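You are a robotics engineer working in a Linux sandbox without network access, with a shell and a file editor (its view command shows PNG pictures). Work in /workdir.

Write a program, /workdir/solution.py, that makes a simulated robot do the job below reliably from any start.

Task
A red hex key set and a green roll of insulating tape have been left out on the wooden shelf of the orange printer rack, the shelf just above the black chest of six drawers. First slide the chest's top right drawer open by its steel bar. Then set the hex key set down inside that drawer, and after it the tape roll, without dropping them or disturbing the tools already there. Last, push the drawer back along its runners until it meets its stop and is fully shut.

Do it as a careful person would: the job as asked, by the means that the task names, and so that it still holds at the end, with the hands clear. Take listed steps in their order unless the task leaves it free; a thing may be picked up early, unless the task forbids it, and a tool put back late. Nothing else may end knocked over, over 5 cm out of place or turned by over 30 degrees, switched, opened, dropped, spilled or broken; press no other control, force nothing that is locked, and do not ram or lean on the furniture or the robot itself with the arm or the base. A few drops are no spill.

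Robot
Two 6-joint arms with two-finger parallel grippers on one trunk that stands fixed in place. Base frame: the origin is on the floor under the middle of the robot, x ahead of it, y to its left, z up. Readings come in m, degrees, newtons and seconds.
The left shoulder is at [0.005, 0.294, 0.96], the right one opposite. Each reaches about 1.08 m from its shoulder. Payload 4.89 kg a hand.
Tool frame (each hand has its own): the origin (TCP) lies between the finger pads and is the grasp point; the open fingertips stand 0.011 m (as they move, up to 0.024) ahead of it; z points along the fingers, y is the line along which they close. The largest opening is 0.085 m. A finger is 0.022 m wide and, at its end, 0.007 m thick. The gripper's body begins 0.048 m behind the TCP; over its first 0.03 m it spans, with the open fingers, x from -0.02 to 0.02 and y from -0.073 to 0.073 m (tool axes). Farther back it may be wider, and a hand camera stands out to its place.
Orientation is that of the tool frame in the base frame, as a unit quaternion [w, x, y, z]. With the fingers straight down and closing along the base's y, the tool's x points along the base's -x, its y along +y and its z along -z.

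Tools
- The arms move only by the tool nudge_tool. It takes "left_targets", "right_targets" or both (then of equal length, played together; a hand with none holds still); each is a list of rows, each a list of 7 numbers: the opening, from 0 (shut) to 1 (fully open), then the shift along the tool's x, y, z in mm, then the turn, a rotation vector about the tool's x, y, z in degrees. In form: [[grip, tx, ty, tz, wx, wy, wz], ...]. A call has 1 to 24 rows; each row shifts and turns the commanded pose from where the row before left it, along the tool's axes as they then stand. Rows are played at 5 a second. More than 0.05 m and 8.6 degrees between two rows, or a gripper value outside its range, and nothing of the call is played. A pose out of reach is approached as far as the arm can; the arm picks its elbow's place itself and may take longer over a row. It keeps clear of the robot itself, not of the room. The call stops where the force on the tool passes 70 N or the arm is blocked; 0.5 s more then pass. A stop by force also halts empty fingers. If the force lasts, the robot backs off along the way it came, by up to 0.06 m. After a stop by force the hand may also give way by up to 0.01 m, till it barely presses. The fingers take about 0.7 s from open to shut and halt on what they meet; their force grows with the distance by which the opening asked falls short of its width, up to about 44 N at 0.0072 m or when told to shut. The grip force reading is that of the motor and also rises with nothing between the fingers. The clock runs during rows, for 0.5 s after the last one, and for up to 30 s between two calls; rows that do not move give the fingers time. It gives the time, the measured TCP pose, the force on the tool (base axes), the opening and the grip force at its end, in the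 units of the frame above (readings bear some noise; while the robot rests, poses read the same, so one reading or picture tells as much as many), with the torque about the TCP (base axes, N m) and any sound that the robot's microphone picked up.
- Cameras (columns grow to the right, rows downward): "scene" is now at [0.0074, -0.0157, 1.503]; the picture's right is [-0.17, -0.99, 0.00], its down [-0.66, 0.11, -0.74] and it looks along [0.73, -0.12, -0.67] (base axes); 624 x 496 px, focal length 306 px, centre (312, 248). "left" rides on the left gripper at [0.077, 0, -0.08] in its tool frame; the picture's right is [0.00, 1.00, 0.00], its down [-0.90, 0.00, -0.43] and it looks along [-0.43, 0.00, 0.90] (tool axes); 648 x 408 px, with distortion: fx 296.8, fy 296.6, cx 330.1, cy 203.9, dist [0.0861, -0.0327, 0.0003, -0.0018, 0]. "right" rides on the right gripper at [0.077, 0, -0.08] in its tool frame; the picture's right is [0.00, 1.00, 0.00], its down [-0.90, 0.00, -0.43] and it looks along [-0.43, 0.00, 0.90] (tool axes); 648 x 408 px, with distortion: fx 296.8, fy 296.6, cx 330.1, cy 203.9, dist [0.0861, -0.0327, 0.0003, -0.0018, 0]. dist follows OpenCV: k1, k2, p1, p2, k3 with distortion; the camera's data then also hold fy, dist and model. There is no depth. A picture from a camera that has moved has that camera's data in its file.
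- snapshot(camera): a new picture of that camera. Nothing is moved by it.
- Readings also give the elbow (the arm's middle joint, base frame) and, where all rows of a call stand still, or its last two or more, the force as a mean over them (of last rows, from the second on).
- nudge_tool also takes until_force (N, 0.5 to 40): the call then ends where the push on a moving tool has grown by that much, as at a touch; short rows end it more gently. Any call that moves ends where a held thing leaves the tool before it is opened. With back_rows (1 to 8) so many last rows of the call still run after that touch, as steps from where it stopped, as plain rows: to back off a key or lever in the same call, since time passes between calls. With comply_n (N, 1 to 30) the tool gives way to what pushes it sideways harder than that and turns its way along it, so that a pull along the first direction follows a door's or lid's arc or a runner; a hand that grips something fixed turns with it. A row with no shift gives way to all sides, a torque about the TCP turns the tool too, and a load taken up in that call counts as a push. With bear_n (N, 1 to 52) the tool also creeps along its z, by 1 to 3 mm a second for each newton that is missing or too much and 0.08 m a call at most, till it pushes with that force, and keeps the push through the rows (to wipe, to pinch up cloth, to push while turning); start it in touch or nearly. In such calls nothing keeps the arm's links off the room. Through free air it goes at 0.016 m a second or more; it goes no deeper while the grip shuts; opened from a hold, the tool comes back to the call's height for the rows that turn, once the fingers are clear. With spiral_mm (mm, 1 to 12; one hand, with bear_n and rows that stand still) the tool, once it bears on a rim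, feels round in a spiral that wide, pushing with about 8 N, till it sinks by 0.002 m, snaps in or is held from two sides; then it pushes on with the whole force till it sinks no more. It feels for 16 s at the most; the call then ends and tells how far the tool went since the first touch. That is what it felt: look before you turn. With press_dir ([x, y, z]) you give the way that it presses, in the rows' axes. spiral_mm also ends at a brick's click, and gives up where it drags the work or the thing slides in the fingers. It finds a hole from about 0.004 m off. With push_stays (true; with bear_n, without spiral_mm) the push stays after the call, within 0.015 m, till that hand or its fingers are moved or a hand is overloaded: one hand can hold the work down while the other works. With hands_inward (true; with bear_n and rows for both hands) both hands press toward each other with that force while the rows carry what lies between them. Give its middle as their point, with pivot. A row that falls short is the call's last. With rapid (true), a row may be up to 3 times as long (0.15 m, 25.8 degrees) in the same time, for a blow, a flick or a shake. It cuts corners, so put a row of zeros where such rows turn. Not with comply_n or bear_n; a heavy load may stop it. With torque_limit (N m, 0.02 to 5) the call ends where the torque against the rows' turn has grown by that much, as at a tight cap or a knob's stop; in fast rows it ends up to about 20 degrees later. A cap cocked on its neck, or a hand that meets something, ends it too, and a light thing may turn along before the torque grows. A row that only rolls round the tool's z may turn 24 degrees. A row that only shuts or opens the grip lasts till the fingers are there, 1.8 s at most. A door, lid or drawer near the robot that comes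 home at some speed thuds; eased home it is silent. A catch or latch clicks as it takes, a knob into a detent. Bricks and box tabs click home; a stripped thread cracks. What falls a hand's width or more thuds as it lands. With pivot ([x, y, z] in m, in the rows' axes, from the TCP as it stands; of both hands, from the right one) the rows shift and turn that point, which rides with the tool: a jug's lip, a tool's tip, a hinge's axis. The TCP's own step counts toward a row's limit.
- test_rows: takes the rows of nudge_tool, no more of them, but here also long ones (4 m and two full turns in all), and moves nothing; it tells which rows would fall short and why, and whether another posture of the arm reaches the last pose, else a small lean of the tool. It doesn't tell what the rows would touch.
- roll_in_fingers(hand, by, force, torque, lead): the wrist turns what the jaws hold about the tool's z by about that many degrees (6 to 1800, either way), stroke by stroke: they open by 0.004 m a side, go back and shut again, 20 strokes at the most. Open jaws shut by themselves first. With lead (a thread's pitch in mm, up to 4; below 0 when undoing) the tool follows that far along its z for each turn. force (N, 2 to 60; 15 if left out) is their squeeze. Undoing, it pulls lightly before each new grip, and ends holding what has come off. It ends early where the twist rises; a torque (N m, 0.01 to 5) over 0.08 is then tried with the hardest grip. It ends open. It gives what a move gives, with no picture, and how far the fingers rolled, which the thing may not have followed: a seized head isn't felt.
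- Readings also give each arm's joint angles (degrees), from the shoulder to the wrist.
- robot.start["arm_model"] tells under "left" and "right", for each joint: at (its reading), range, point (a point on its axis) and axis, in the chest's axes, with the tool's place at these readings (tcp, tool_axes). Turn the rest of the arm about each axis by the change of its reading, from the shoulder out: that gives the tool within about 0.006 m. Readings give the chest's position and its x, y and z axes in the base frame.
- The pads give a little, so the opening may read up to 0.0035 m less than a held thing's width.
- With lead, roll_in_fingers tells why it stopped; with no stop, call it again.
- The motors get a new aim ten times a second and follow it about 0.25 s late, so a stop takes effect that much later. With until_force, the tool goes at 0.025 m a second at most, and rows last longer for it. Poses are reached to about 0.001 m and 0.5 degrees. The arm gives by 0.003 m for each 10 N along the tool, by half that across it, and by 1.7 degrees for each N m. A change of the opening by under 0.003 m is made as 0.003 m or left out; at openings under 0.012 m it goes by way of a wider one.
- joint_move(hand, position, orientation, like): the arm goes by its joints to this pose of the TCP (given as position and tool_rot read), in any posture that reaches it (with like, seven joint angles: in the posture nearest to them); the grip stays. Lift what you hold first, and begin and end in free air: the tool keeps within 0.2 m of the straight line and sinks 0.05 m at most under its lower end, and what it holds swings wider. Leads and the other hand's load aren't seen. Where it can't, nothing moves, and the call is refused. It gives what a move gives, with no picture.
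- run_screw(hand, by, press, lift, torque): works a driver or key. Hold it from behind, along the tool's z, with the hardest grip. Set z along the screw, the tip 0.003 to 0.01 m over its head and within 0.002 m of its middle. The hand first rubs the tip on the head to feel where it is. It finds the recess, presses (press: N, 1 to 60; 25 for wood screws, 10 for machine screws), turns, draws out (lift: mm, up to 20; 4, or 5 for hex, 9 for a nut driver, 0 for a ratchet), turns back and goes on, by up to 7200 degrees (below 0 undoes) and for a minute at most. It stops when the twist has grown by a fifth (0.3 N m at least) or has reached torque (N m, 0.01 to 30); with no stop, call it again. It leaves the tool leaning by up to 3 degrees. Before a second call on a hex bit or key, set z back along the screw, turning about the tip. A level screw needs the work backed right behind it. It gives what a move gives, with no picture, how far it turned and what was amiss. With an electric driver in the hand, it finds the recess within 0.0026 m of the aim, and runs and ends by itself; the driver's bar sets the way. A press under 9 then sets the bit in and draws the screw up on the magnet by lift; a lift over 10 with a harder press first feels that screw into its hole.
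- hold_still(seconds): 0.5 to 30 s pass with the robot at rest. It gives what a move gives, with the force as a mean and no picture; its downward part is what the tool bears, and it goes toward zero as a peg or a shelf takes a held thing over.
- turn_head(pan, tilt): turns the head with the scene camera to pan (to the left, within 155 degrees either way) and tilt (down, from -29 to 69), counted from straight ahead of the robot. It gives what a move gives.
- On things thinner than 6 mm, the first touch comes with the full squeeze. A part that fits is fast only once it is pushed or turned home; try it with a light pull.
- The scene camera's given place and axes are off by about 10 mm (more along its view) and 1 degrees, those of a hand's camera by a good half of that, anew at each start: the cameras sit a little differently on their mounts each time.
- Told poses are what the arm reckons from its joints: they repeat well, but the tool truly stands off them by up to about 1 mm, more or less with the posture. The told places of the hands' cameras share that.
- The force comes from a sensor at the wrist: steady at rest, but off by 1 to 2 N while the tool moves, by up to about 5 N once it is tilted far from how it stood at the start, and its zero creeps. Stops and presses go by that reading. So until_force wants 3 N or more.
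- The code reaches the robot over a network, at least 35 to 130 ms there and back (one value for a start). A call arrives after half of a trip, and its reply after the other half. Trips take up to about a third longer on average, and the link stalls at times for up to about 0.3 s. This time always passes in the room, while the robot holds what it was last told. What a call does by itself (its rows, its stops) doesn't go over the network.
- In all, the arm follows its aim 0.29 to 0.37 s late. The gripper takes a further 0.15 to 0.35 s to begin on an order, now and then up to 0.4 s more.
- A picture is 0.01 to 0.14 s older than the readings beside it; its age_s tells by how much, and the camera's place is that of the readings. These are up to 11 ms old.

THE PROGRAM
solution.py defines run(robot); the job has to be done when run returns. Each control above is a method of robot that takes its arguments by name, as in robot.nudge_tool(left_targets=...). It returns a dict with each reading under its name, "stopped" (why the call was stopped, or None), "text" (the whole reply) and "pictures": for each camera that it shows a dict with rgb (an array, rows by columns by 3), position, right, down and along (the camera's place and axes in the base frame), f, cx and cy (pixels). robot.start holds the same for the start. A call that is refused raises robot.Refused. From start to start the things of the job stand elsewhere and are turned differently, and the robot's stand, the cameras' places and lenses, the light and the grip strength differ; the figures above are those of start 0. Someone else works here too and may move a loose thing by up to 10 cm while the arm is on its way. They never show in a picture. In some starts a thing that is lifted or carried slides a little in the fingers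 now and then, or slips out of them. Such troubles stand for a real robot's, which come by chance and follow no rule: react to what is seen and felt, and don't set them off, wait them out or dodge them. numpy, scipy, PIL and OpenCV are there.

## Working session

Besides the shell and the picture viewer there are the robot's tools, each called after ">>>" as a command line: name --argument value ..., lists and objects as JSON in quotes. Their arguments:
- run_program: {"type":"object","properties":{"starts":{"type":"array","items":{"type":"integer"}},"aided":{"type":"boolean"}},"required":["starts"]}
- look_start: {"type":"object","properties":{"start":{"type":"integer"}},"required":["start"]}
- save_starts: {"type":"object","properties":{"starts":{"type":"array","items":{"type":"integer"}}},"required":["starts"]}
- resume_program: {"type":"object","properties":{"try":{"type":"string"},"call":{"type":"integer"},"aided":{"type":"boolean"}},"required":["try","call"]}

Start 0 reads:
time_s: 0.0
left_position: [0.4642, 0.0962, 1.2097]
left_tool_rot: [0.001, 0.0, 1.0, 0.0]
left_wrist_force: [0.0, 0.0, 0.0]
left_ft_torque: [0.0, 0.0, 0.0]
left_opening: 0.0851
left_grasp_force: 0.0
left_joint angles: [23.7, 1.9, 0.0, 78.4, 80.3, 90.0, 23.7]
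left_elbow: [0.07, 0.408, 1.3848]
right_position: [0.4672, -0.3099, 1.1789]
right_tool_rot: [0.001, 0.0, 1.0, 0.0]
right_wrist_force: [0.0, 0.0, 0.0]
right_ft_torque: [0.0, 0.0, 0.0]
right_opening: 0.0851
right_grasp_force: 0.1
right_joint angles: [-3.4, -12.2, 0.0, 95.5, 83.4, 90.0, -3.3]
right_elbow: [-0.029, -0.408, 1.3749]
chest position: [-0.0001, 0.0002, 0.96]
chest axes: [[1.0, 0.0, 0.0], [0.0, 1.0, 0.0], [0.0, 0.0, 1.0]]
head pan, tilt: [-9.5, 42.1]
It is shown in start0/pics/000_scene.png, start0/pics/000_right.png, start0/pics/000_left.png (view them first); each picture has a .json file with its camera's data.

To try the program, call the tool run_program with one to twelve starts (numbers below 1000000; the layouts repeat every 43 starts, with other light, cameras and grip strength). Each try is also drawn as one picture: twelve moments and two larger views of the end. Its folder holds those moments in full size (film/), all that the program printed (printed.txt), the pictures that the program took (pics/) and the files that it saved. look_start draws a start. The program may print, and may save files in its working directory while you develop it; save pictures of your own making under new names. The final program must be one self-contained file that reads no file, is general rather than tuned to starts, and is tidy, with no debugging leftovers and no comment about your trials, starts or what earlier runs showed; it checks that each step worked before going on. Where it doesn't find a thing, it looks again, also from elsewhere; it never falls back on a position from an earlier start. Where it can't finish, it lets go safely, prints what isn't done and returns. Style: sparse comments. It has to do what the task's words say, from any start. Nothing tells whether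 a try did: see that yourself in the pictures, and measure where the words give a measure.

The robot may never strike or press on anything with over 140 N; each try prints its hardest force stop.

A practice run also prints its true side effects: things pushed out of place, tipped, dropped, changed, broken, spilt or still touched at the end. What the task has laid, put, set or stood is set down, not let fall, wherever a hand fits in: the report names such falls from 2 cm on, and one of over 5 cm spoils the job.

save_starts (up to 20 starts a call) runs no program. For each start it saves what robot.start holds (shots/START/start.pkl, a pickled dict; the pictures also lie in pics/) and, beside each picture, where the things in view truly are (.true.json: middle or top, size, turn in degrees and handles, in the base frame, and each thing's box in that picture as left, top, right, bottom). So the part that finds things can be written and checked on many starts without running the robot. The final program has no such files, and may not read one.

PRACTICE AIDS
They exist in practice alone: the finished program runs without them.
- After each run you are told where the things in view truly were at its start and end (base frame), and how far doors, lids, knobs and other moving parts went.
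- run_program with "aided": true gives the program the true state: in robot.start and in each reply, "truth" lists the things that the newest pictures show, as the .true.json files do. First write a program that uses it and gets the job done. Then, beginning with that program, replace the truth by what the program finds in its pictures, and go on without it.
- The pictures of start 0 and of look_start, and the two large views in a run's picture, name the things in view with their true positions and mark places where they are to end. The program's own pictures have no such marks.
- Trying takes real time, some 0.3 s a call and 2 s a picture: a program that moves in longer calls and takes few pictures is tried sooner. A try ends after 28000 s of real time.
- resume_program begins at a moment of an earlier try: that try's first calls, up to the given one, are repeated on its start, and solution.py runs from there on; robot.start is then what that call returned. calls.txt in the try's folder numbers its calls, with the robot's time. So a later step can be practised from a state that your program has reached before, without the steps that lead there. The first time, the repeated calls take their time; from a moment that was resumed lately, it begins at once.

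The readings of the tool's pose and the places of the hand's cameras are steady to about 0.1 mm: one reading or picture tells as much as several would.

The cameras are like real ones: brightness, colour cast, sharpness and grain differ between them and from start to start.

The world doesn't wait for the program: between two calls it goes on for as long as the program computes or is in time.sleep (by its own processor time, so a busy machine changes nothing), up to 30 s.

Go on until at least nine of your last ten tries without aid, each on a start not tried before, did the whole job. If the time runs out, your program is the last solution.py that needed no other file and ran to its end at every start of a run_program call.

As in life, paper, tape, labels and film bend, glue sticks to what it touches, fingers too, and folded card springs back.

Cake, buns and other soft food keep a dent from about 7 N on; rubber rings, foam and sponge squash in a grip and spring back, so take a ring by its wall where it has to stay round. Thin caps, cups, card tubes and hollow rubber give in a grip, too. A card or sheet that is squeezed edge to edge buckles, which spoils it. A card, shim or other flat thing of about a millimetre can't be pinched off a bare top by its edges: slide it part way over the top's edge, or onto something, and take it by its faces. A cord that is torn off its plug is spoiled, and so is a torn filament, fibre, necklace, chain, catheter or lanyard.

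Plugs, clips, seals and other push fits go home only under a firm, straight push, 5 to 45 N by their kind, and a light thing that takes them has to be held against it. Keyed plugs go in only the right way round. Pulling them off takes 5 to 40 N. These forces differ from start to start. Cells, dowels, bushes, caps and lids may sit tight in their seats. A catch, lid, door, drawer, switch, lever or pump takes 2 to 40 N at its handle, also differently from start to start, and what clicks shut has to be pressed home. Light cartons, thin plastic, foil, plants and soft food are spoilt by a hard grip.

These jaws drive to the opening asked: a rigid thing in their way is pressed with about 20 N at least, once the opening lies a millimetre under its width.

```bash
cd /workdir; ls -laR . | head -50; cat start0/pics/*.json; nproc; free -g; python3 -V
```

```text
.:
total 16
drwxr-xr-x  4 agent agent 4096 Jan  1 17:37 .
drwxr-xr-x 22 root  root  4096 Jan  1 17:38 ..
drwxr-xr-x  2 agent agent 4096 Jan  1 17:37 pics
drwxr-xr-x  3 agent agent 4096 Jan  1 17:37 start0

./pics:
total 8
drwxr-xr-x 2 agent agent 4096 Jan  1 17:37 .
drwxr-xr-x 4 agent agent 4096 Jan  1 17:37 ..

./start0:
total 12
drwxr-xr-x 3 agent agent 4096 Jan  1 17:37 .
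drwxr-xr-x 4 agent agent 4096 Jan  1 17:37 ..
drwxr-xr-x 2 agent agent 4096 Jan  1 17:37 pics

./start0/pics:
total 1344
drwxr-xr-x 2 agent agent   4096 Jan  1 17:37 .
drwxr-xr-x 3 agent agent   4096 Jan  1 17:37 ..
-rw-r--r-- 1 agent agent    275 Jan  1  1970 000_left.json
-rw-r--r-- 1 agent agent 430095 Jan  1  1970 000_left.png
-rw-r--r-- 1 agent agent    275 Jan  1  1970 000_right.json
-rw-r--r-- 1 agent agent 380148 Jan  1  1970 000_right.png
-rw-r--r-- 1 agent agent    198 Jan  1  1970 000_scene.json
-rw-r--r-- 1 agent agent 538923 Jan  1  1970 000_scene.png
{"position": [0.3877, 0.0962, 1.2893], "right": [0.0029, 1.0, 0.0001], "down": [0.9026, -0.0028, 0.4304], "along": [0.4304, -0.0011, -0.9026], "f": 296.8, "cx": 330.1, "cy": 203.9, "fy": 296.6, "dist": [0.0861, -0.0327, 0.0003, -0.0018, 0], "model": "radial", "age_s": 0.057}{"position": [0.3891, -0.3094, 1.2583], "right": [0.0028, 1.0, 0.001], "down": [0.9025, -0.0029, 0.4307], "along": [0.4307, -0.0003, -0.9025], "f": 296.8, "cx": 330.1, "cy": 203.9, "fy": 296.6, "dist": [0.0861, -0.0327, 0.0003, -0.0018, 0], "model": "radial", "age_s": 0.029}{"position": [0.0074, -0.0157, 1.503], "right": [-0.1655, -0.9862, 0.0], "down": [-0.6616, 0.111, -0.7416], "along": [0.7314, -0.1227, -0.6709], "f": 305.9, "cx": 312.0, "cy": 248.0, "age_s": 0.051}2
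               total        used        free      shared  buff/cache   available
Mem:               3           0           3           0           0           3
Swap:              0           0           0
Python 3.13.15
```

View /workdir/start0/pics/000_scene.png

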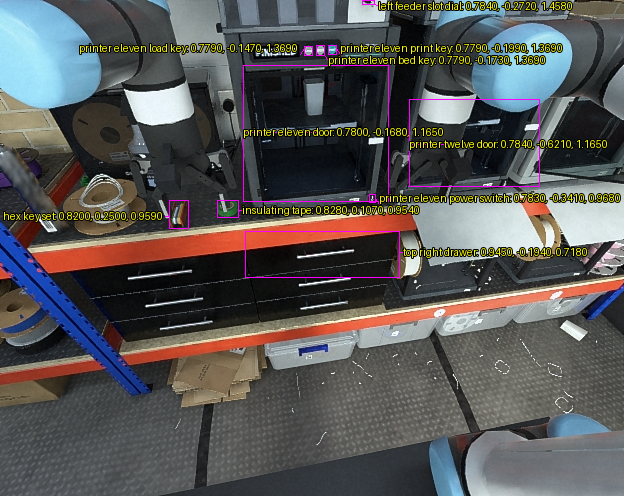

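View /workdir/start0/pics/000_right.png

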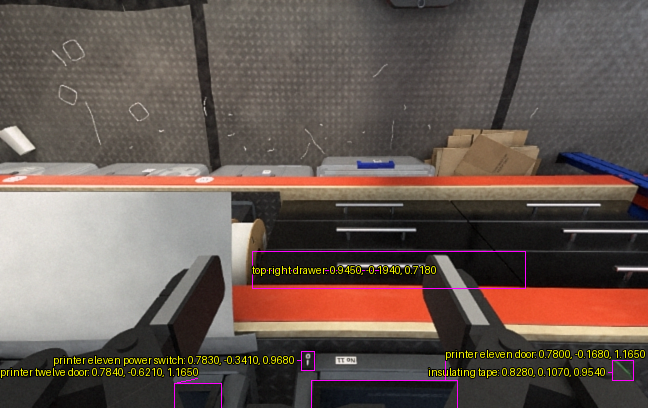

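View /workdir/start0/pics/000_left.png

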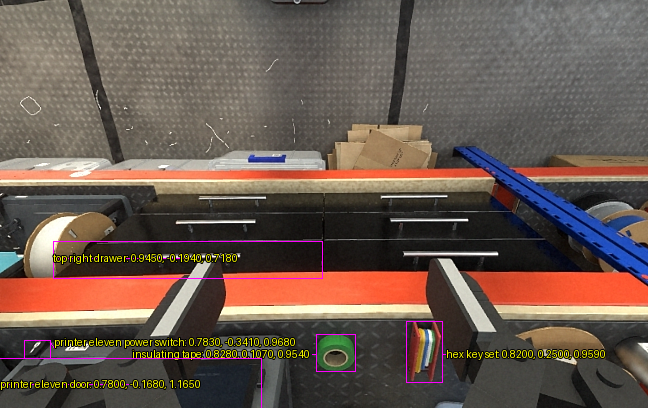

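>>> save_starts --starts '[0,1,2,3,4,5,6,7,8,9,10,11,12,13,14,15,16,17,18,19]'

```text
shots/0: start.pkl, pics/000_scene.true.json, pics/000_right.true.json, pics/000_left.true.json
shots/1: start.pkl, pics/000_scene.true.json, pics/000_right.true.json, pics/000_left.true.json
shots/2: start.pkl, pics/000_scene.true.json, pics/000_right.true.json, pics/000_left.true.json
shots/3: start.pkl, pics/000_scene.true.json, pics/000_right.true.json, pics/000_left.true.json
shots/4: start.pkl, pics/000_scene.true.json, pics/000_right.true.json, pics/000_left.true.json
shots/5: start.pkl, pics/000_scene.true.json, pics/000_right.true.json, pics/000_left.true.json
shots/6: start.pkl, pics/000_scene.true.json, pics/000_right.true.json, pics/000_left.true.json
shots/7: start.pkl, pics/000_scene.true.json, pics/000_right.true.json, pics/000_left.true.json
shots/8: start.pkl, pics/000_scene.true.json, pics/000_right.true.json, pics/000_left.true.json
shots/9: start.pkl, pics/000_scene.true.json, pics/000_right.true.json, pics/000_left.true.json
shots/10: start.pkl, pics/000_scene.true.json, pics/000_right.true.json, pics/000_left.true.json
shots/11: start.pkl, pics/000_scene.true.json, pics/000_right.true.json, pics/000_left.true.json
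shots/12: start.pkl, pics/000_scene.true.json, pics/000_right.true.json, pics/000_left.true.json
shots/13: start.pkl, pics/000_scene.true.json, pics/000_right.true.json, pics/000_left.true.json
shots/14: start.pkl, pics/000_scene.true.json, pics/000_right.true.json, pics/000_left.true.json
shots/15: start.pkl, pics/000_scene.true.json, pics/000_right.true.json, pics/000_left.true.json
shots/16: start.pkl, pics/000_scene.true.json, pics/000_right.true.json, pics/000_left.true.json
shots/17: start.pkl, pics/000_scene.true.json, pics/000_right.true.json, pics/000_left.true.json
shots/18: start.pkl, pics/000_scene.true.json, pics/000_right.true.json, pics/000_left.true.json
shots/19: start.pkl, pics/000_scene.true.json, pics/000_right.true.json, pics/000_left.true.json
```

```bash
cd /workdir; ls shots/0 shots/0/pics; cat shots/0/pics/000_scene.true.json; echo; cat shots/0/pics/000_left.true.json; python3 -c "
import pickle,pprint
d=pickle.load(open('shots/0/start.pkl','rb'))
for k,v in d.items():
    if k=='pictures':
        for c,p in v.items(): print(c,{a:(b if a!='rgb' else b.shape) for a,b in p.items()})
    else: print(k); pprint.pprint(v,width=200)
"
```

```text
shots/0:
pics
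start.pkl

shots/0/pics:
000_left.json
000_left.png
000_left.true.json
000_right.json
000_right.png
000_right.true.json
000_scene.json
000_scene.png
000_scene.true.json
{"time_s": 0.0, "things": [{"name": "top right drawer", "centre": [0.945, -0.194, 0.718], "handles": [[0.769, -0.194, 0.762]], "moves": "slides", "axis": [-1.0, 0.0, 0.0], "now": 0.0, "shut_open": [0.0, 0.33], "box": [245, 231, 399, 277]}, {"name": "hex key set", "centre": [0.82, 0.25, 0.959], "size": [0.105, 0.036, 0.028], "yaw": 0.0, "tilt": 0, "foot_top_z": [0.945, 0.973], "box": [169, 200, 188, 228]}, {"name": "insulating tape", "centre": [0.828, 0.107, 0.954], "size": [0.062, 0.062, 0.019], "yaw": -103.0, "tilt": 0, "foot_top_z": [0.945, 0.964], "box": [217, 200, 238, 217]}, {"name": "printer eleven door", "centre": [0.78, -0.168, 1.165], "handles": [[0.755, -0.32, 1.165]], "moves": "turns", "axis": [0.0, 0.0, -1.0], "pivot": [0.78, 0.001, 1.145], "now": 0.0, "shut_open": [0.0, 125.0], "box": [243, 65, 388, 201]}, {"name": "printer eleven power switch", "centre": [0.783, -0.341, 0.968], "handles": [[0.777, -0.341, 0.961]], "moves": "turns", "axis": [0.0, 1.0, 0.0], "pivot": [0.785, -0.341, 0.968], "now": 9.0, "shut_open": [-9.0, 9.0], "box": [369, 194, 375, 202]}, {"name": "printer eleven print key", "centre": [0.779, -0.199, 1.369], "handles": [[0.776, -0.199, 1.369]], "moves": "slides", "axis": [1.0, 0.0, 0.0], "now": -0.0, "shut_open": [0.0, 0.002], "box": [328, 45, 336, 54]}, {"name": "printer eleven bed key", "centre": [0.779, -0.173, 1.369], "handles": [[0.776, -0.173, 1.369]], "moves": "slides", "axis": [1.0, 0.0, 0.0], "now": -0.0, "shut_open": [0.0, 0.002], "box": [316, 45, 324, 55]}, {"name": "printer eleven load key", "centre": [0.779, -0.147, 1.369], "handles": [[0.776, -0.147, 1.369]], "moves":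 "slides", "axis": [1.0, 0.0, 0.0], "now": -0.0, "shut_open": [0.0, 0.002], "box": [304, 46, 312, 55]}, {"name": "left feeder slot dial", "centre": [0.784, -0.272, 1.458], "handles": [[0.78, -0.272, 1.458]], "moves": "turns", "axis": [1.0, 0.0, 0.0], "pivot": [0.794, -0.272, 1.458], "now": 150.0, "shut_open": [0.0, 150.0], "box": [362, 0, 374, 4]}, {"name": "printer twelve door", "centre": [0.784, -0.621, 1.165], "handles": [[0.759, -0.773, 1.165]], "moves": "turns", "axis": [0.0, 0.0, -1.0], "pivot": [0.784, -0.452, 1.145], "now": 0.0, "shut_open": [0.0, 125.0], "box": [409, 99, 539, 186]}]}
{"time_s": 0.0, "things": [{"name": "top right drawer", "centre": [0.945, -0.194, 0.718], "handles": [[0.769, -0.194, 0.762]], "moves": "slides", "axis": [-1.0, 0.0, 0.0], "now": 0.0, "shut_open": [0.0, 0.33], "box": [53, 241, 322, 278]}, {"name": "hex key set", "centre": [0.82, 0.25, 0.959], "size": [0.105, 0.036, 0.028], "yaw": 0.0, "tilt": 0, "foot_top_z": [0.945, 0.973], "box": [406, 321, 442, 382]}, {"name": "insulating tape", "centre": [0.828, 0.107, 0.954], "size": [0.062, 0.062, 0.019], "yaw": -103.0, "tilt": 0, "foot_top_z": [0.945, 0.964], "box": [316, 334, 355, 371]}, {"name": "printer eleven door", "centre": [0.78, -0.168, 1.165], "handles": [[0.755, -0.32, 1.165]], "moves": "turns", "axis": [0.0, 0.0, -1.0], "pivot": [0.78, 0.001, 1.145], "now": 0.0, "shut_open": [0.0, 125.0], "box": [-5, 358, 261, 415]}, {"name": "printer eleven power switch", "centre": [0.783, -0.341, 0.968], "handles": [[0.777, -0.341, 0.961]], "moves": "turns", "axis": [0.0, 1.0, 0.0], "pivot": [0.785, -0.341, 0.968], "now": 9.0, "shut_open": [-9.0, 9.0], "box": [24, 340, 50, 358]}, {"name": "printer eleven print key", "centre": [0.779, -0.199, 1.369], "handles": [[0.776, -0.199, 1.369]], "moves": "slides",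 "axis": [1.0, 0.0, 0.0], "now": -0.0, "shut_open": [0.0, 0.002]}, {"name": "printer eleven bed key", "centre": [0.779, -0.173, 1.369], "handles": [[0.776, -0.173, 1.369]], "moves": "slides", "axis": [1.0, 0.0, 0.0], "now": -0.0, "shut_open": [0.0, 0.002]}, {"name": "printer eleven load key", "centre": [0.779, -0.147, 1.369], "handles": [[0.776, -0.147, 1.369]], "moves": "slides", "axis": [1.0, 0.0, 0.0], "now": -0.0, "shut_open": [0.0, 0.002]}, {"name": "left feeder slot dial", "centre": [0.784, -0.272, 1.458], "handles": [[0.78, -0.272, 1.458]], "moves": "turns", "axis": [1.0, 0.0, 0.0], "pivot": [0.794, -0.272, 1.458], "now": 150.0, "shut_open": [0.0, 150.0]}, {"name": "printer twelve door", "centre": [0.784, -0.621, 1.165], "handles": [[0.759, -0.773, 1.165]], "moves": "turns", "axis": [0.0, 0.0, -1.0], "pivot": [0.784, -0.452, 1.145], "now": 0.0, "shut_open": [0.0, 125.0]}]}stopped
None
text
('time_s: 0.0\n'
 'left_position: [0.4642, 0.0962, 1.2097]\n'
 'left_tool_rot: [0.001, 0.0, 1.0, 0.0]\n'
 'left_wrist_force: [0.0, 0.0, 0.0]\n'
 'left_ft_torque: [0.0, 0.0, 0.0]\n'
 'left_opening: 0.0851\n'
 'left_grasp_force: 0.0\n'
 'left_joint angles: [23.7, 1.9, 0.0, 78.4, 80.3, 90.0, 23.7]\n'
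 'left_elbow: [0.07, 0.408, 1.3848]\n'
 'right_position: [0.4672, -0.3099, 1.1789]\n'
 'right_tool_rot: [0.001, 0.0, 1.0, 0.0]\n'
 'right_wrist_force: [0.0, 0.0, 0.0]\n'
 'right_ft_torque: [0.0, 0.0, 0.0]\n'
 'right_opening: 0.0851\n'
 'right_grasp_force: 0.1\n'
 'right_joint angles: [-3.4, -12.2, 0.0, 95.5, 83.4, 90.0, -3.3]\n'
 'right_elbow: [-0.029, -0.408, 1.3749]\n'
 'chest position: [-0.0001, 0.0002, 0.96]\n'
 'chest axes: [[1.0, 0.0, 0.0], [0.0, 1.0, 0.0], [0.0, 0.0, 1.0]]\n'
 'head pan, tilt: [-9.5, 42.1]')
time_s
0.0
left_position
[0.4642, 0.0962, 1.2097]
left_tool_rot
[0.001, 0.0, 1.0, 0.0]
left_wrist_force
[0.0, 0.0, 0.0]
left_ft_torque
[0.0, 0.0, 0.0]
left_opening
0.0851
left_grasp_force
0.0
left_joint angles
[23.7, 1.9, 0.0, 78.4, 80.3, 90.0, 23.7]
left_elbow
[0.07, 0.408, 1.3848]
right_position
[0.4672, -0.3099, 1.1789]
right_tool_rot
[0.001, 0.0, 1.0, 0.0]
right_wrist_force
[0.0, 0.0, 0.0]
right_ft_torque
[0.0, 0.0, 0.0]
right_opening
0.0851
right_grasp_force
0.1
right_joint angles
[-3.4, -12.2, 0.0, 95.5, 83.4, 90.0, -3.3]
right_elbow
[-0.029, -0.408, 1.3749]
chest position
[-0.0001, 0.0002, 0.96]
chest axes
[[1.0, 0.0, 0.0], [0.0, 1.0, 0.0], [0.0, 0.0, 1.0]]
head pan, tilt
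[-9.5, 42.1]
scene {'position': array([ 0.0074, -0.0157,  1.503 ]), 'right': array([-0.1655, -0.9862,  0.    ]), 'down': array([-0.6616,  0.111 , -0.7416]), 'along': array([ 0.7314, -0.1227, -0.6709]), 'f': 305.9, 'cx': 312.0, 'cy': 248.0, 'age_s': 0.051, 'rgb': (496, 624, 3)}
right {'position': array([ 0.3891, -0.3094,  1.2583]), 'right': array([0.0028, 1.    , 0.001 ]), 'down': array([ 0.9025, -0.0029,  0.4307]), 'along': array([ 4.307e-01, -3.000e-04, -9.025e-01]), 'f': 296.8, 'cx': 330.1, 'cy': 203.9, 'fy': 296.6, 'dist': array([ 0.0861, -0.0327,  0.0003, -0.0018,  0.    ]), 'model': 'radial', 'age_s': 0.029, 'rgb': (408, 648, 3)}
left {'position': array([0.3877, 0.0962, 1.2893]), 'right': array([2.9e-03, 1.0e+00, 1.0e-04]), 'down': array([ 0.9026, -0.0028,  0.4304]), 'along': array([ 0.4304, -0.0011, -0.9026]), 'f': 296.8, 'cx': 330.1, 'cy': 203.9, 'fy': 296.6, 'dist': array([ 0.0861, -0.0327,  0.0003, -0.0018,  0.    ]), 'model': 'radial', 'age_s': 0.057, 'rgb': (408, 648, 3)}
arm_model
{'left': {'at': [23.71, 1.85, 0.0, 78.36, 80.28, 90.0, 23.66],
          'axis': [[0.0, 0.0, -1.0], [0.4021, 0.9156, 0.0], [0.0, 0.0, 0.0], [0.4021, 0.9156, 0.0], [-0.4021, -0.9156, 0.0], [0.9156, -0.4021, 0.0011], [-0.0011, 0.0004, 1.0]],
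          'point': [[0.06, 0.42, 0.0], [0.0045, 0.2936, 0.0], [0.0045, 0.2936, 0.0], [0.0698, 0.4081, 0.4248], [0.4235, 0.2527, 0.4914], [0.3724, 0.1364, 0.4914], [0.464, 0.0962, 0.3915]],
          'range': [[-170.0, 170.0], [-95.0, 112.0], [0.0, 0.0], [2.0, 164.0], [-66.0, 273.0], [-170.0, 170.0], [-175.0, 175.0]],
          'slides': [False, False, False, False, False, False, False],
          'tcp': [0.4642, 0.0961, 0.2495],
          'tool_axes': [[-1.0, 0.0008, -0.0011], [0.0008, 1.0, -0.0004], [0.0011, -0.0004, -1.0]]},
 'right': {'at': [-3.37, -12.17, 0.0, 95.53, 83.41, 89.97, -3.35],
           'axis': [[0.0, 0.0, 1.0], [0.0587, 0.9983, 0.0], [0.0, 0.0, 0.0], [0.0587, 0.9983, 0.0], [-0.0587, -0.9983, 0.0], [-0.9983, 0.0587, -0.001], [0.0011, 0.0005, -1.0]],
           'point': [[0.06, -0.42, 0.0], [0.0681, -0.2822, 0.0], [0.0681, -0.2822, 0.0], [-0.0291, -0.4078, 0.4154], [0.3596, -0.4306, 0.4608], [0.3671, -0.3038, 0.4608], [0.467, -0.3097, 0.3609]],
           'range': [[-170.0, 170.0], [-95.0, 112.0], [0.0, 0.0], [2.0, 164.0], [-66.0, 273.0], [-170.0, 170.0], [-175.0, 175.0]],
           'slides': [False, False, False, False, False, False, False],
           'tcp': [0.4672, -0.3096, 0.2189],
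           'tool_axes': [[-1.0, 0.0003, -0.0011], [0.0003, 1.0, 0.0005], [0.0011, 0.0005, -1.0]]}}
```

```bash
cd /workdir; cat > summ.py <<'E'
import json,pickle,glob,sys,numpy as np
for s in sorted(int(x.split('/')[1]) for x in glob.glob('shots/*')):
    d=pickle.load(open(f'shots/{s}/start.pkl','rb'))
    T={}
    for c in ['scene','left','right']:
        for t in json.load(open(f'shots/{s}/pics/000_{c}.true.json'))['things']: T[t['name']]=t
    dr=T.get('top right drawer');h=T.get('hex key set');t=T.get('insulating tape')
    print(s,'H',dr['handles'][0],'yaw %.1f'%np.degrees(np.arctan2(-dr['axis'][1],-dr['axis'][0])),dr['shut_open'][1],dr['now'],'| hex',h['centre'],h['size'],h['yaw'],'| tape',t['centre'],t['size'],'|L',d['left_position'],'R',d['right_position'],d['head pan, tilt'])
E
python3 summ.py
cat > mont.py <<'E'
import sys,cv2,numpy as np
def mont(files,cols,out,scale=1):
    ims=[cv2.imread(f) if isinstance(f,str) else f for f in files]
    h=max(i.shape[0] for i in ims);w=max(i.shape[1] for i in ims)
    rows=(len(ims)+cols-1)//cols
    M=np.zeros((rows*h,cols*w,3),np.uint8)
    for k,i in enumerate(ims): M[k//cols*h:k//cols*h+i.shape[0],k%cols*w:k%cols*w+i.shape[1]]=i
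    if scale!=1: M=cv2.resize(M,None,fx=scale,fy=scale,interpolation=cv2.INTER_AREA if scale<1 else cv2.INTER_CUBIC)
    cv2.imwrite(out,M)
if __name__=='__main__':
    mont(sys.argv[4:],int(sys.argv[2]),sys.argv[1],float(sys.argv[3]))
E
mkdir -p v; python3 mont.py v/a.png 3 1 shots/{1,2,3,4,5,6,7,8,9}/pics/000_scene.png
```

```text
0 H [0.769, -0.194, 0.762] yaw -0.0 0.33 0.0 | hex [0.82, 0.25, 0.959] [0.105, 0.036, 0.028] 0.0 | tape [0.828, 0.107, 0.954] [0.062, 0.062, 0.019] |L [0.4642, 0.0962, 1.2097] R [0.4672, -0.3099, 1.1789] [-9.5, 42.1]
1 H [0.769, -0.295, 0.762] yaw -0.0 0.33 0.0 | hex [0.82, 0.15, 0.959] [0.105, 0.036, 0.028] 0.0 | tape [0.808, 0.003, 0.954] [0.062, 0.062, 0.019] |L [0.4704, 0.061, 1.1881] R [0.5704, -0.3766, 1.2032] [-9.3, 37.7]
2 H [0.769, -0.295, 0.762] yaw -0.0 0.33 0.0 | hex [0.853, 0.126, 0.959] [0.105, 0.036, 0.028] -179.0 | tape [0.854, 0.029, 0.954] [0.062, 0.062, 0.019] |L [0.4694, 0.0663, 1.1586] R [0.5399, -0.3867, 1.191] [-11.3, 36.6]
3 H [0.819, -0.695, 0.762] yaw -0.0 0.33 0.0 | hex [0.846, -0.254, 0.959] [0.105, 0.036, 0.028] -26.0 | tape [0.871, -0.405, 0.954] [0.062, 0.062, 0.019] |L [0.4748, -0.0036, 1.1795] R [0.3152, -0.4637, 1.17] [-22.0, 34.8]
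4 H [0.719, -0.244, 0.762] yaw -0.0 0.33 0.0 | hex [0.77, 0.2, 0.959] [0.105, 0.036, 0.028] 0.0 | tape [0.792, 0.116, 0.954] [0.062, 0.062, 0.019] |L [0.465, 0.0925, 1.1676] R [0.4439, -0.3419, 1.2098] [-5.8, 35.9]
5 H [0.769, -0.295, 0.762] yaw -0.0 0.33 0.0 | hex [0.872, 0.191, 0.959] [0.105, 0.036, 0.028] 0.0 | tape [0.827, -0.003, 0.954] [0.062, 0.062, 0.019] |L [0.4619, 0.1076, 1.1634] R [0.488, -0.3809, 1.1806] [-14.9, 45.4]
6 H [0.819, -0.245, 0.762] yaw -0.0 0.33 0.0 | hex [0.907, 0.2, 0.959] [0.105, 0.036, 0.028] -120.0 | tape [0.908, 0.085, 0.954] [0.062, 0.062, 0.019] |L [0.3805, 0.076, 1.2585] R [0.5254, -0.3015, 1.2057] [-6.3, 37.3]
7 H [0.719, -0.145, 0.762] yaw -0.0 0.33 0.0 | hex [0.81, 0.296, 0.959] [0.105, 0.036, 0.028] 153.0 | tape [0.821, 0.175, 0.954] [0.062, 0.062, 0.019] |L [0.4231, 0.214, 1.2547] R [0.4939, -0.265, 1.22] [7.6, 38.9]
8 H [0.819, -0.245, 0.762] yaw -0.0 0.33 0.0 | hex [0.87, 0.2, 0.959] [0.105, 0.036, 0.028] 0.0 | tape [0.848, 0.126, 0.954] [0.062, 0.062, 0.019] |L [0.3829, 0.0625, 1.2178] R [0.4804, -0.2889, 1.2564] [-12.2, 36.9]
9 H [0.719, -0.244, 0.762] yaw -0.0 0.33 0.0 | hex [0.83, 0.237, 0.959] [0.105, 0.036, 0.028] 179.0 | tape [0.808, 0.093, 0.954] [0.062, 0.062, 0.019] |L [0.4616, 0.1087, 1.1623] R [0.4569, -0.3251, 1.2095] [-5.3, 46.3]
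10 H [0.893, -0.018, 0.762] yaw 45.0 0.33 0.0 | hex [0.615, 0.332, 0.959] [0.105, 0.036, 0.028] 45.0 | tape [0.704, 0.318, 0.954] [0.062, 0.062, 0.019] |L [0.5016, 0.2502, 1.2102] R [0.3699, -0.1163, 1.2565] [-3.0, 33.2]
11 H [0.869, -0.645, 0.762] yaw -0.0 0.33 0.0 | hex [0.92, -0.2, 0.959] [0.105, 0.036, 0.028] 0.0 | tape [0.898, -0.315, 0.954] [0.062, 0.062, 0.019] |L [0.3847, -0.0499, 1.2566] R [0.4033, -0.5538, 1.1521] [-16.5, 38.3]
12 H [0.819, -0.245, 0.762] yaw -0.0 0.33 0.0 | hex [0.87, 0.2, 0.959] [0.105, 0.036, 0.028] 0.0 | tape [0.866, 0.121, 0.954] [0.062, 0.062, 0.019] |L [0.5382, 0.1548, 1.1779] R [0.5336, -0.3744, 1.1987] [-11.8, 46.9]
13 H [0.819, -0.244, 0.762] yaw -0.0 0.33 0.0 | hex [0.846, 0.189, 0.959] [0.105, 0.036, 0.028] 165.0 | tape [0.86, 0.046, 0.954] [0.062, 0.062, 0.019] |L [0.5359, 0.1656, 1.1859] R [0.5719, -0.4305, 1.1957] [-5.9, 40.0]
14 H [0.819, -0.645, 0.762] yaw -0.0 0.33 0.0 | hex [0.879, -0.186, 0.959] [0.105, 0.036, 0.028] -24.0 | tape [0.908, -0.291, 0.954] [0.062, 0.062, 0.019] |L [0.3859, -0.0435, 1.2501] R [0.4177, -0.5359, 1.2231] [-30.9, 42.0]
15 H [0.964, -0.089, 0.762] yaw 45.0 0.33 0.0 | hex [0.663, 0.288, 0.959] [0.105, 0.036, 0.028] -142.0 | tape [0.793, 0.214, 0.954] [0.062, 0.062, 0.019] |L [0.5063, 0.2409, 1.1662] R [0.5174, -0.2152, 1.2099] [0.7, 31.9]
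16 H [0.869, -0.645, 0.762] yaw -0.0 0.33 0.0 | hex [0.896, -0.204, 0.959] [0.105, 0.036, 0.028] 139.0 | tape [0.924, -0.341, 0.954] [0.062, 0.062, 0.019] |L [0.388, -0.0068, 1.2142] R [0.3219, -0.4591, 1.1694] [-15.2, 42.4]
17 H [0.869, 0.005, 0.762] yaw -0.0 0.33 0.0 | hex [0.966, 0.449, 0.959] [0.105, 0.036, 0.028] -139.0 | tape [0.92, 0.302, 0.954] [0.062, 0.062, 0.019] |L [0.4197, 0.2208, 1.2583] R [0.4507, -0.148, 1.2328] [5.7, 37.2]
18 H [0.769, -0.495, 0.762] yaw -0.0 0.33 0.0 | hex [0.809, -0.067, 0.959] [0.105, 0.036, 0.028] -46.0 | tape [0.88, -0.209, 0.954] [0.062, 0.062, 0.019] |L [0.4744, -0.0123, 1.1624] R [0.3321, -0.4518, 1.1612] [-6.7, 46.6]
19 H [0.869, -0.194, 0.762] yaw -0.0 0.33 0.0 | hex [0.963, 0.259, 0.959] [0.105, 0.036, 0.028] 165.0 | tape [0.956, 0.168, 0.954] [0.062, 0.062, 0.019] |L [0.4577, 0.1259, 1.2013] R [0.4956, -0.262, 1.1513] [9.4, 41.7]
```

View /workdir/v/a.png

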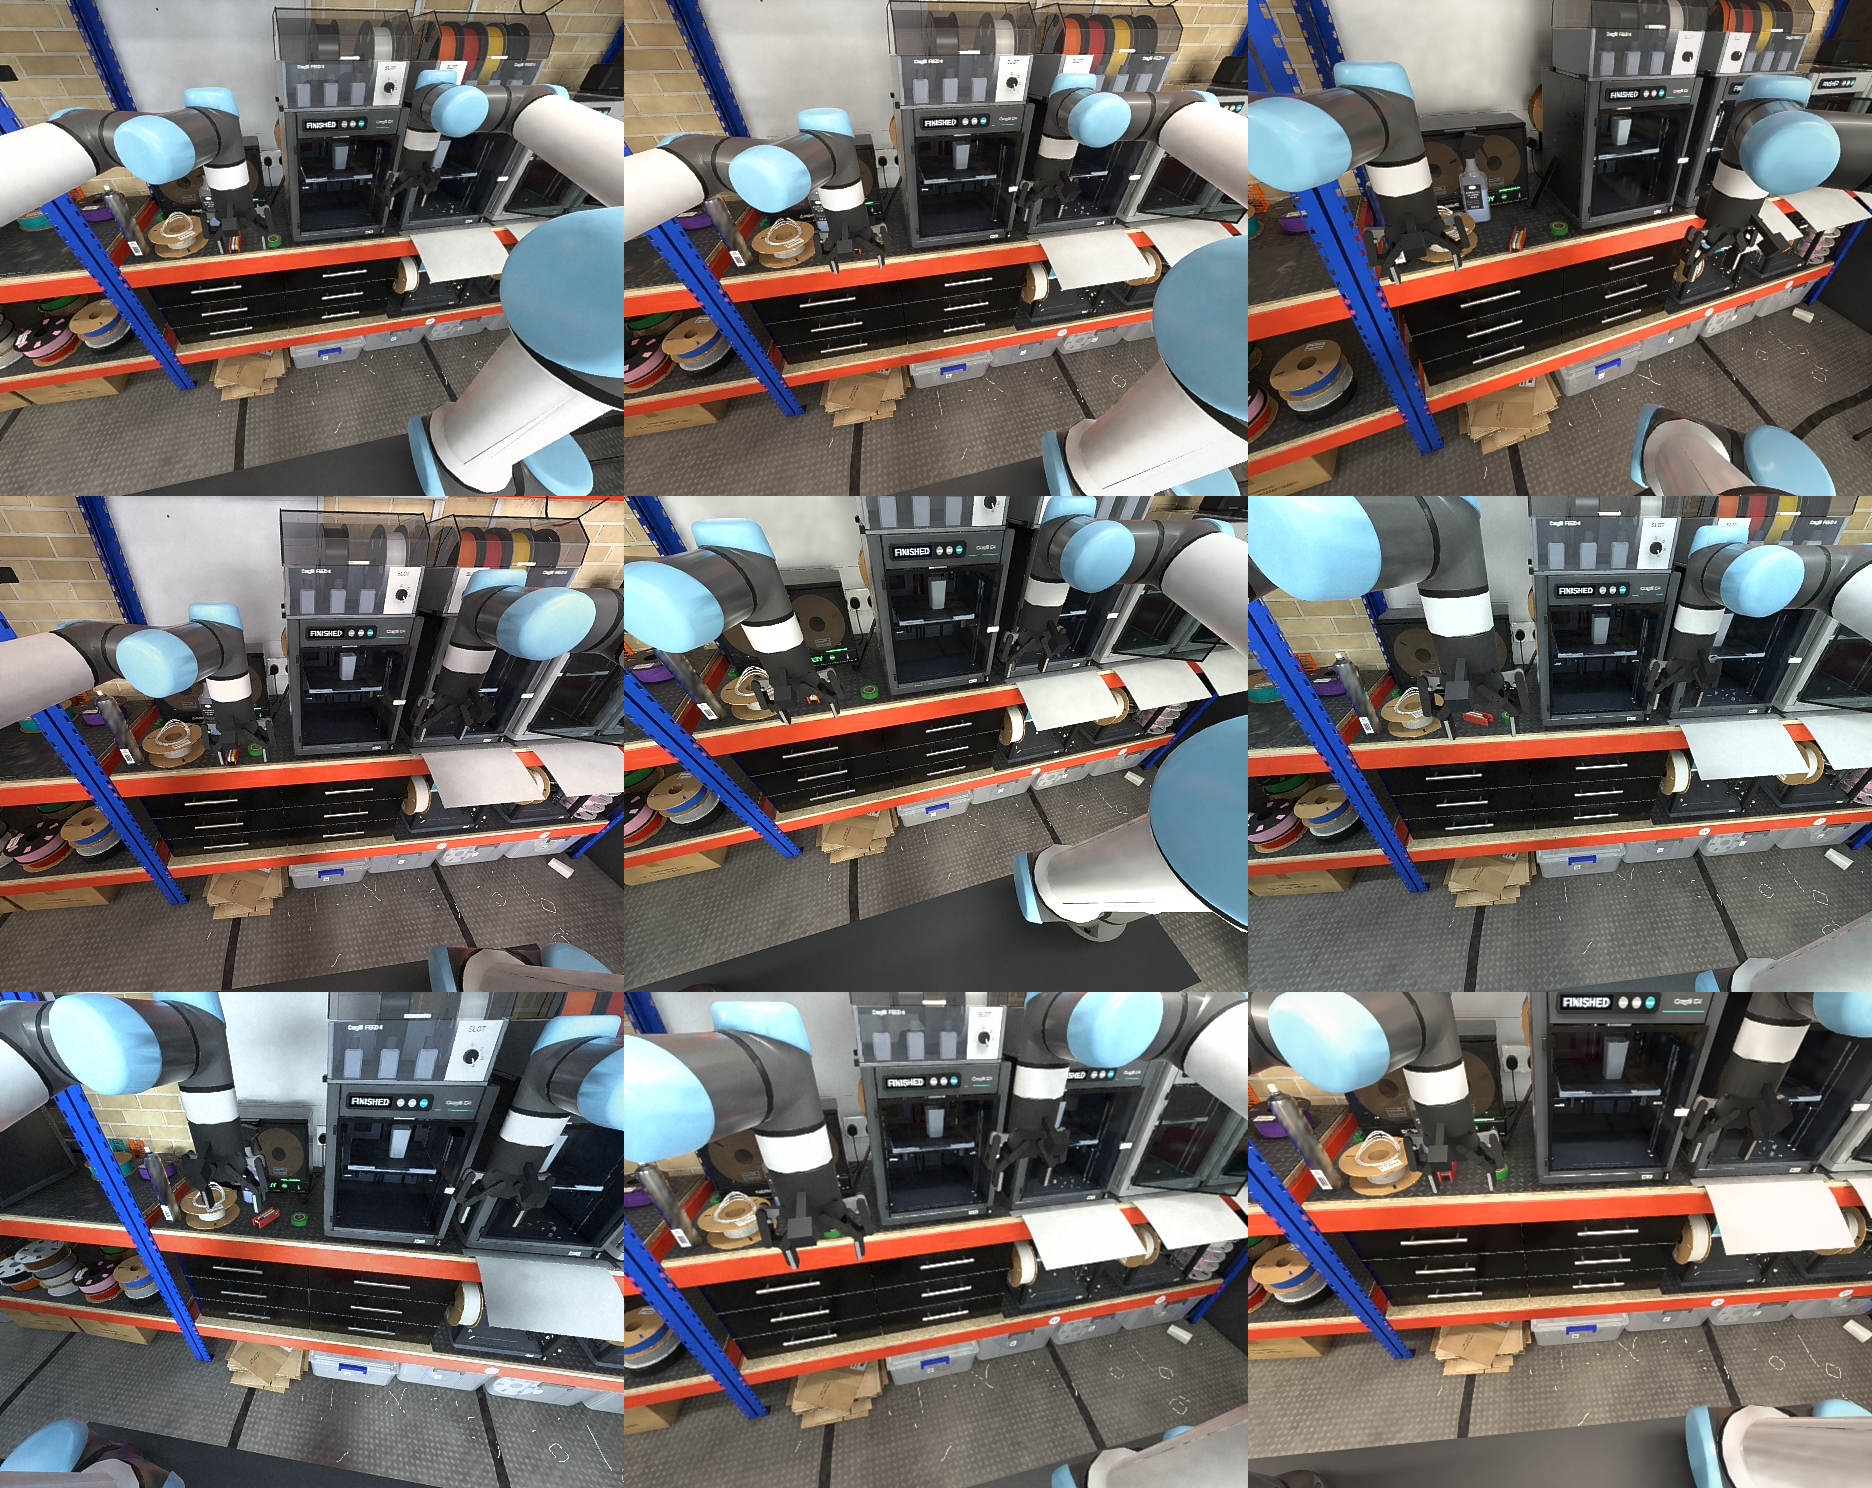

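```bash
cd /workdir; python3 mont.py v/a.png 3 1 shots/{10,11,13,14,15,16,17,18,19}/pics/000_scene.png; python3 mont.py v/b.png 3 1 shots/{2,3,6,7,10,11,15,17,19}/pics/000_left.png
```

```text
(no output)
```

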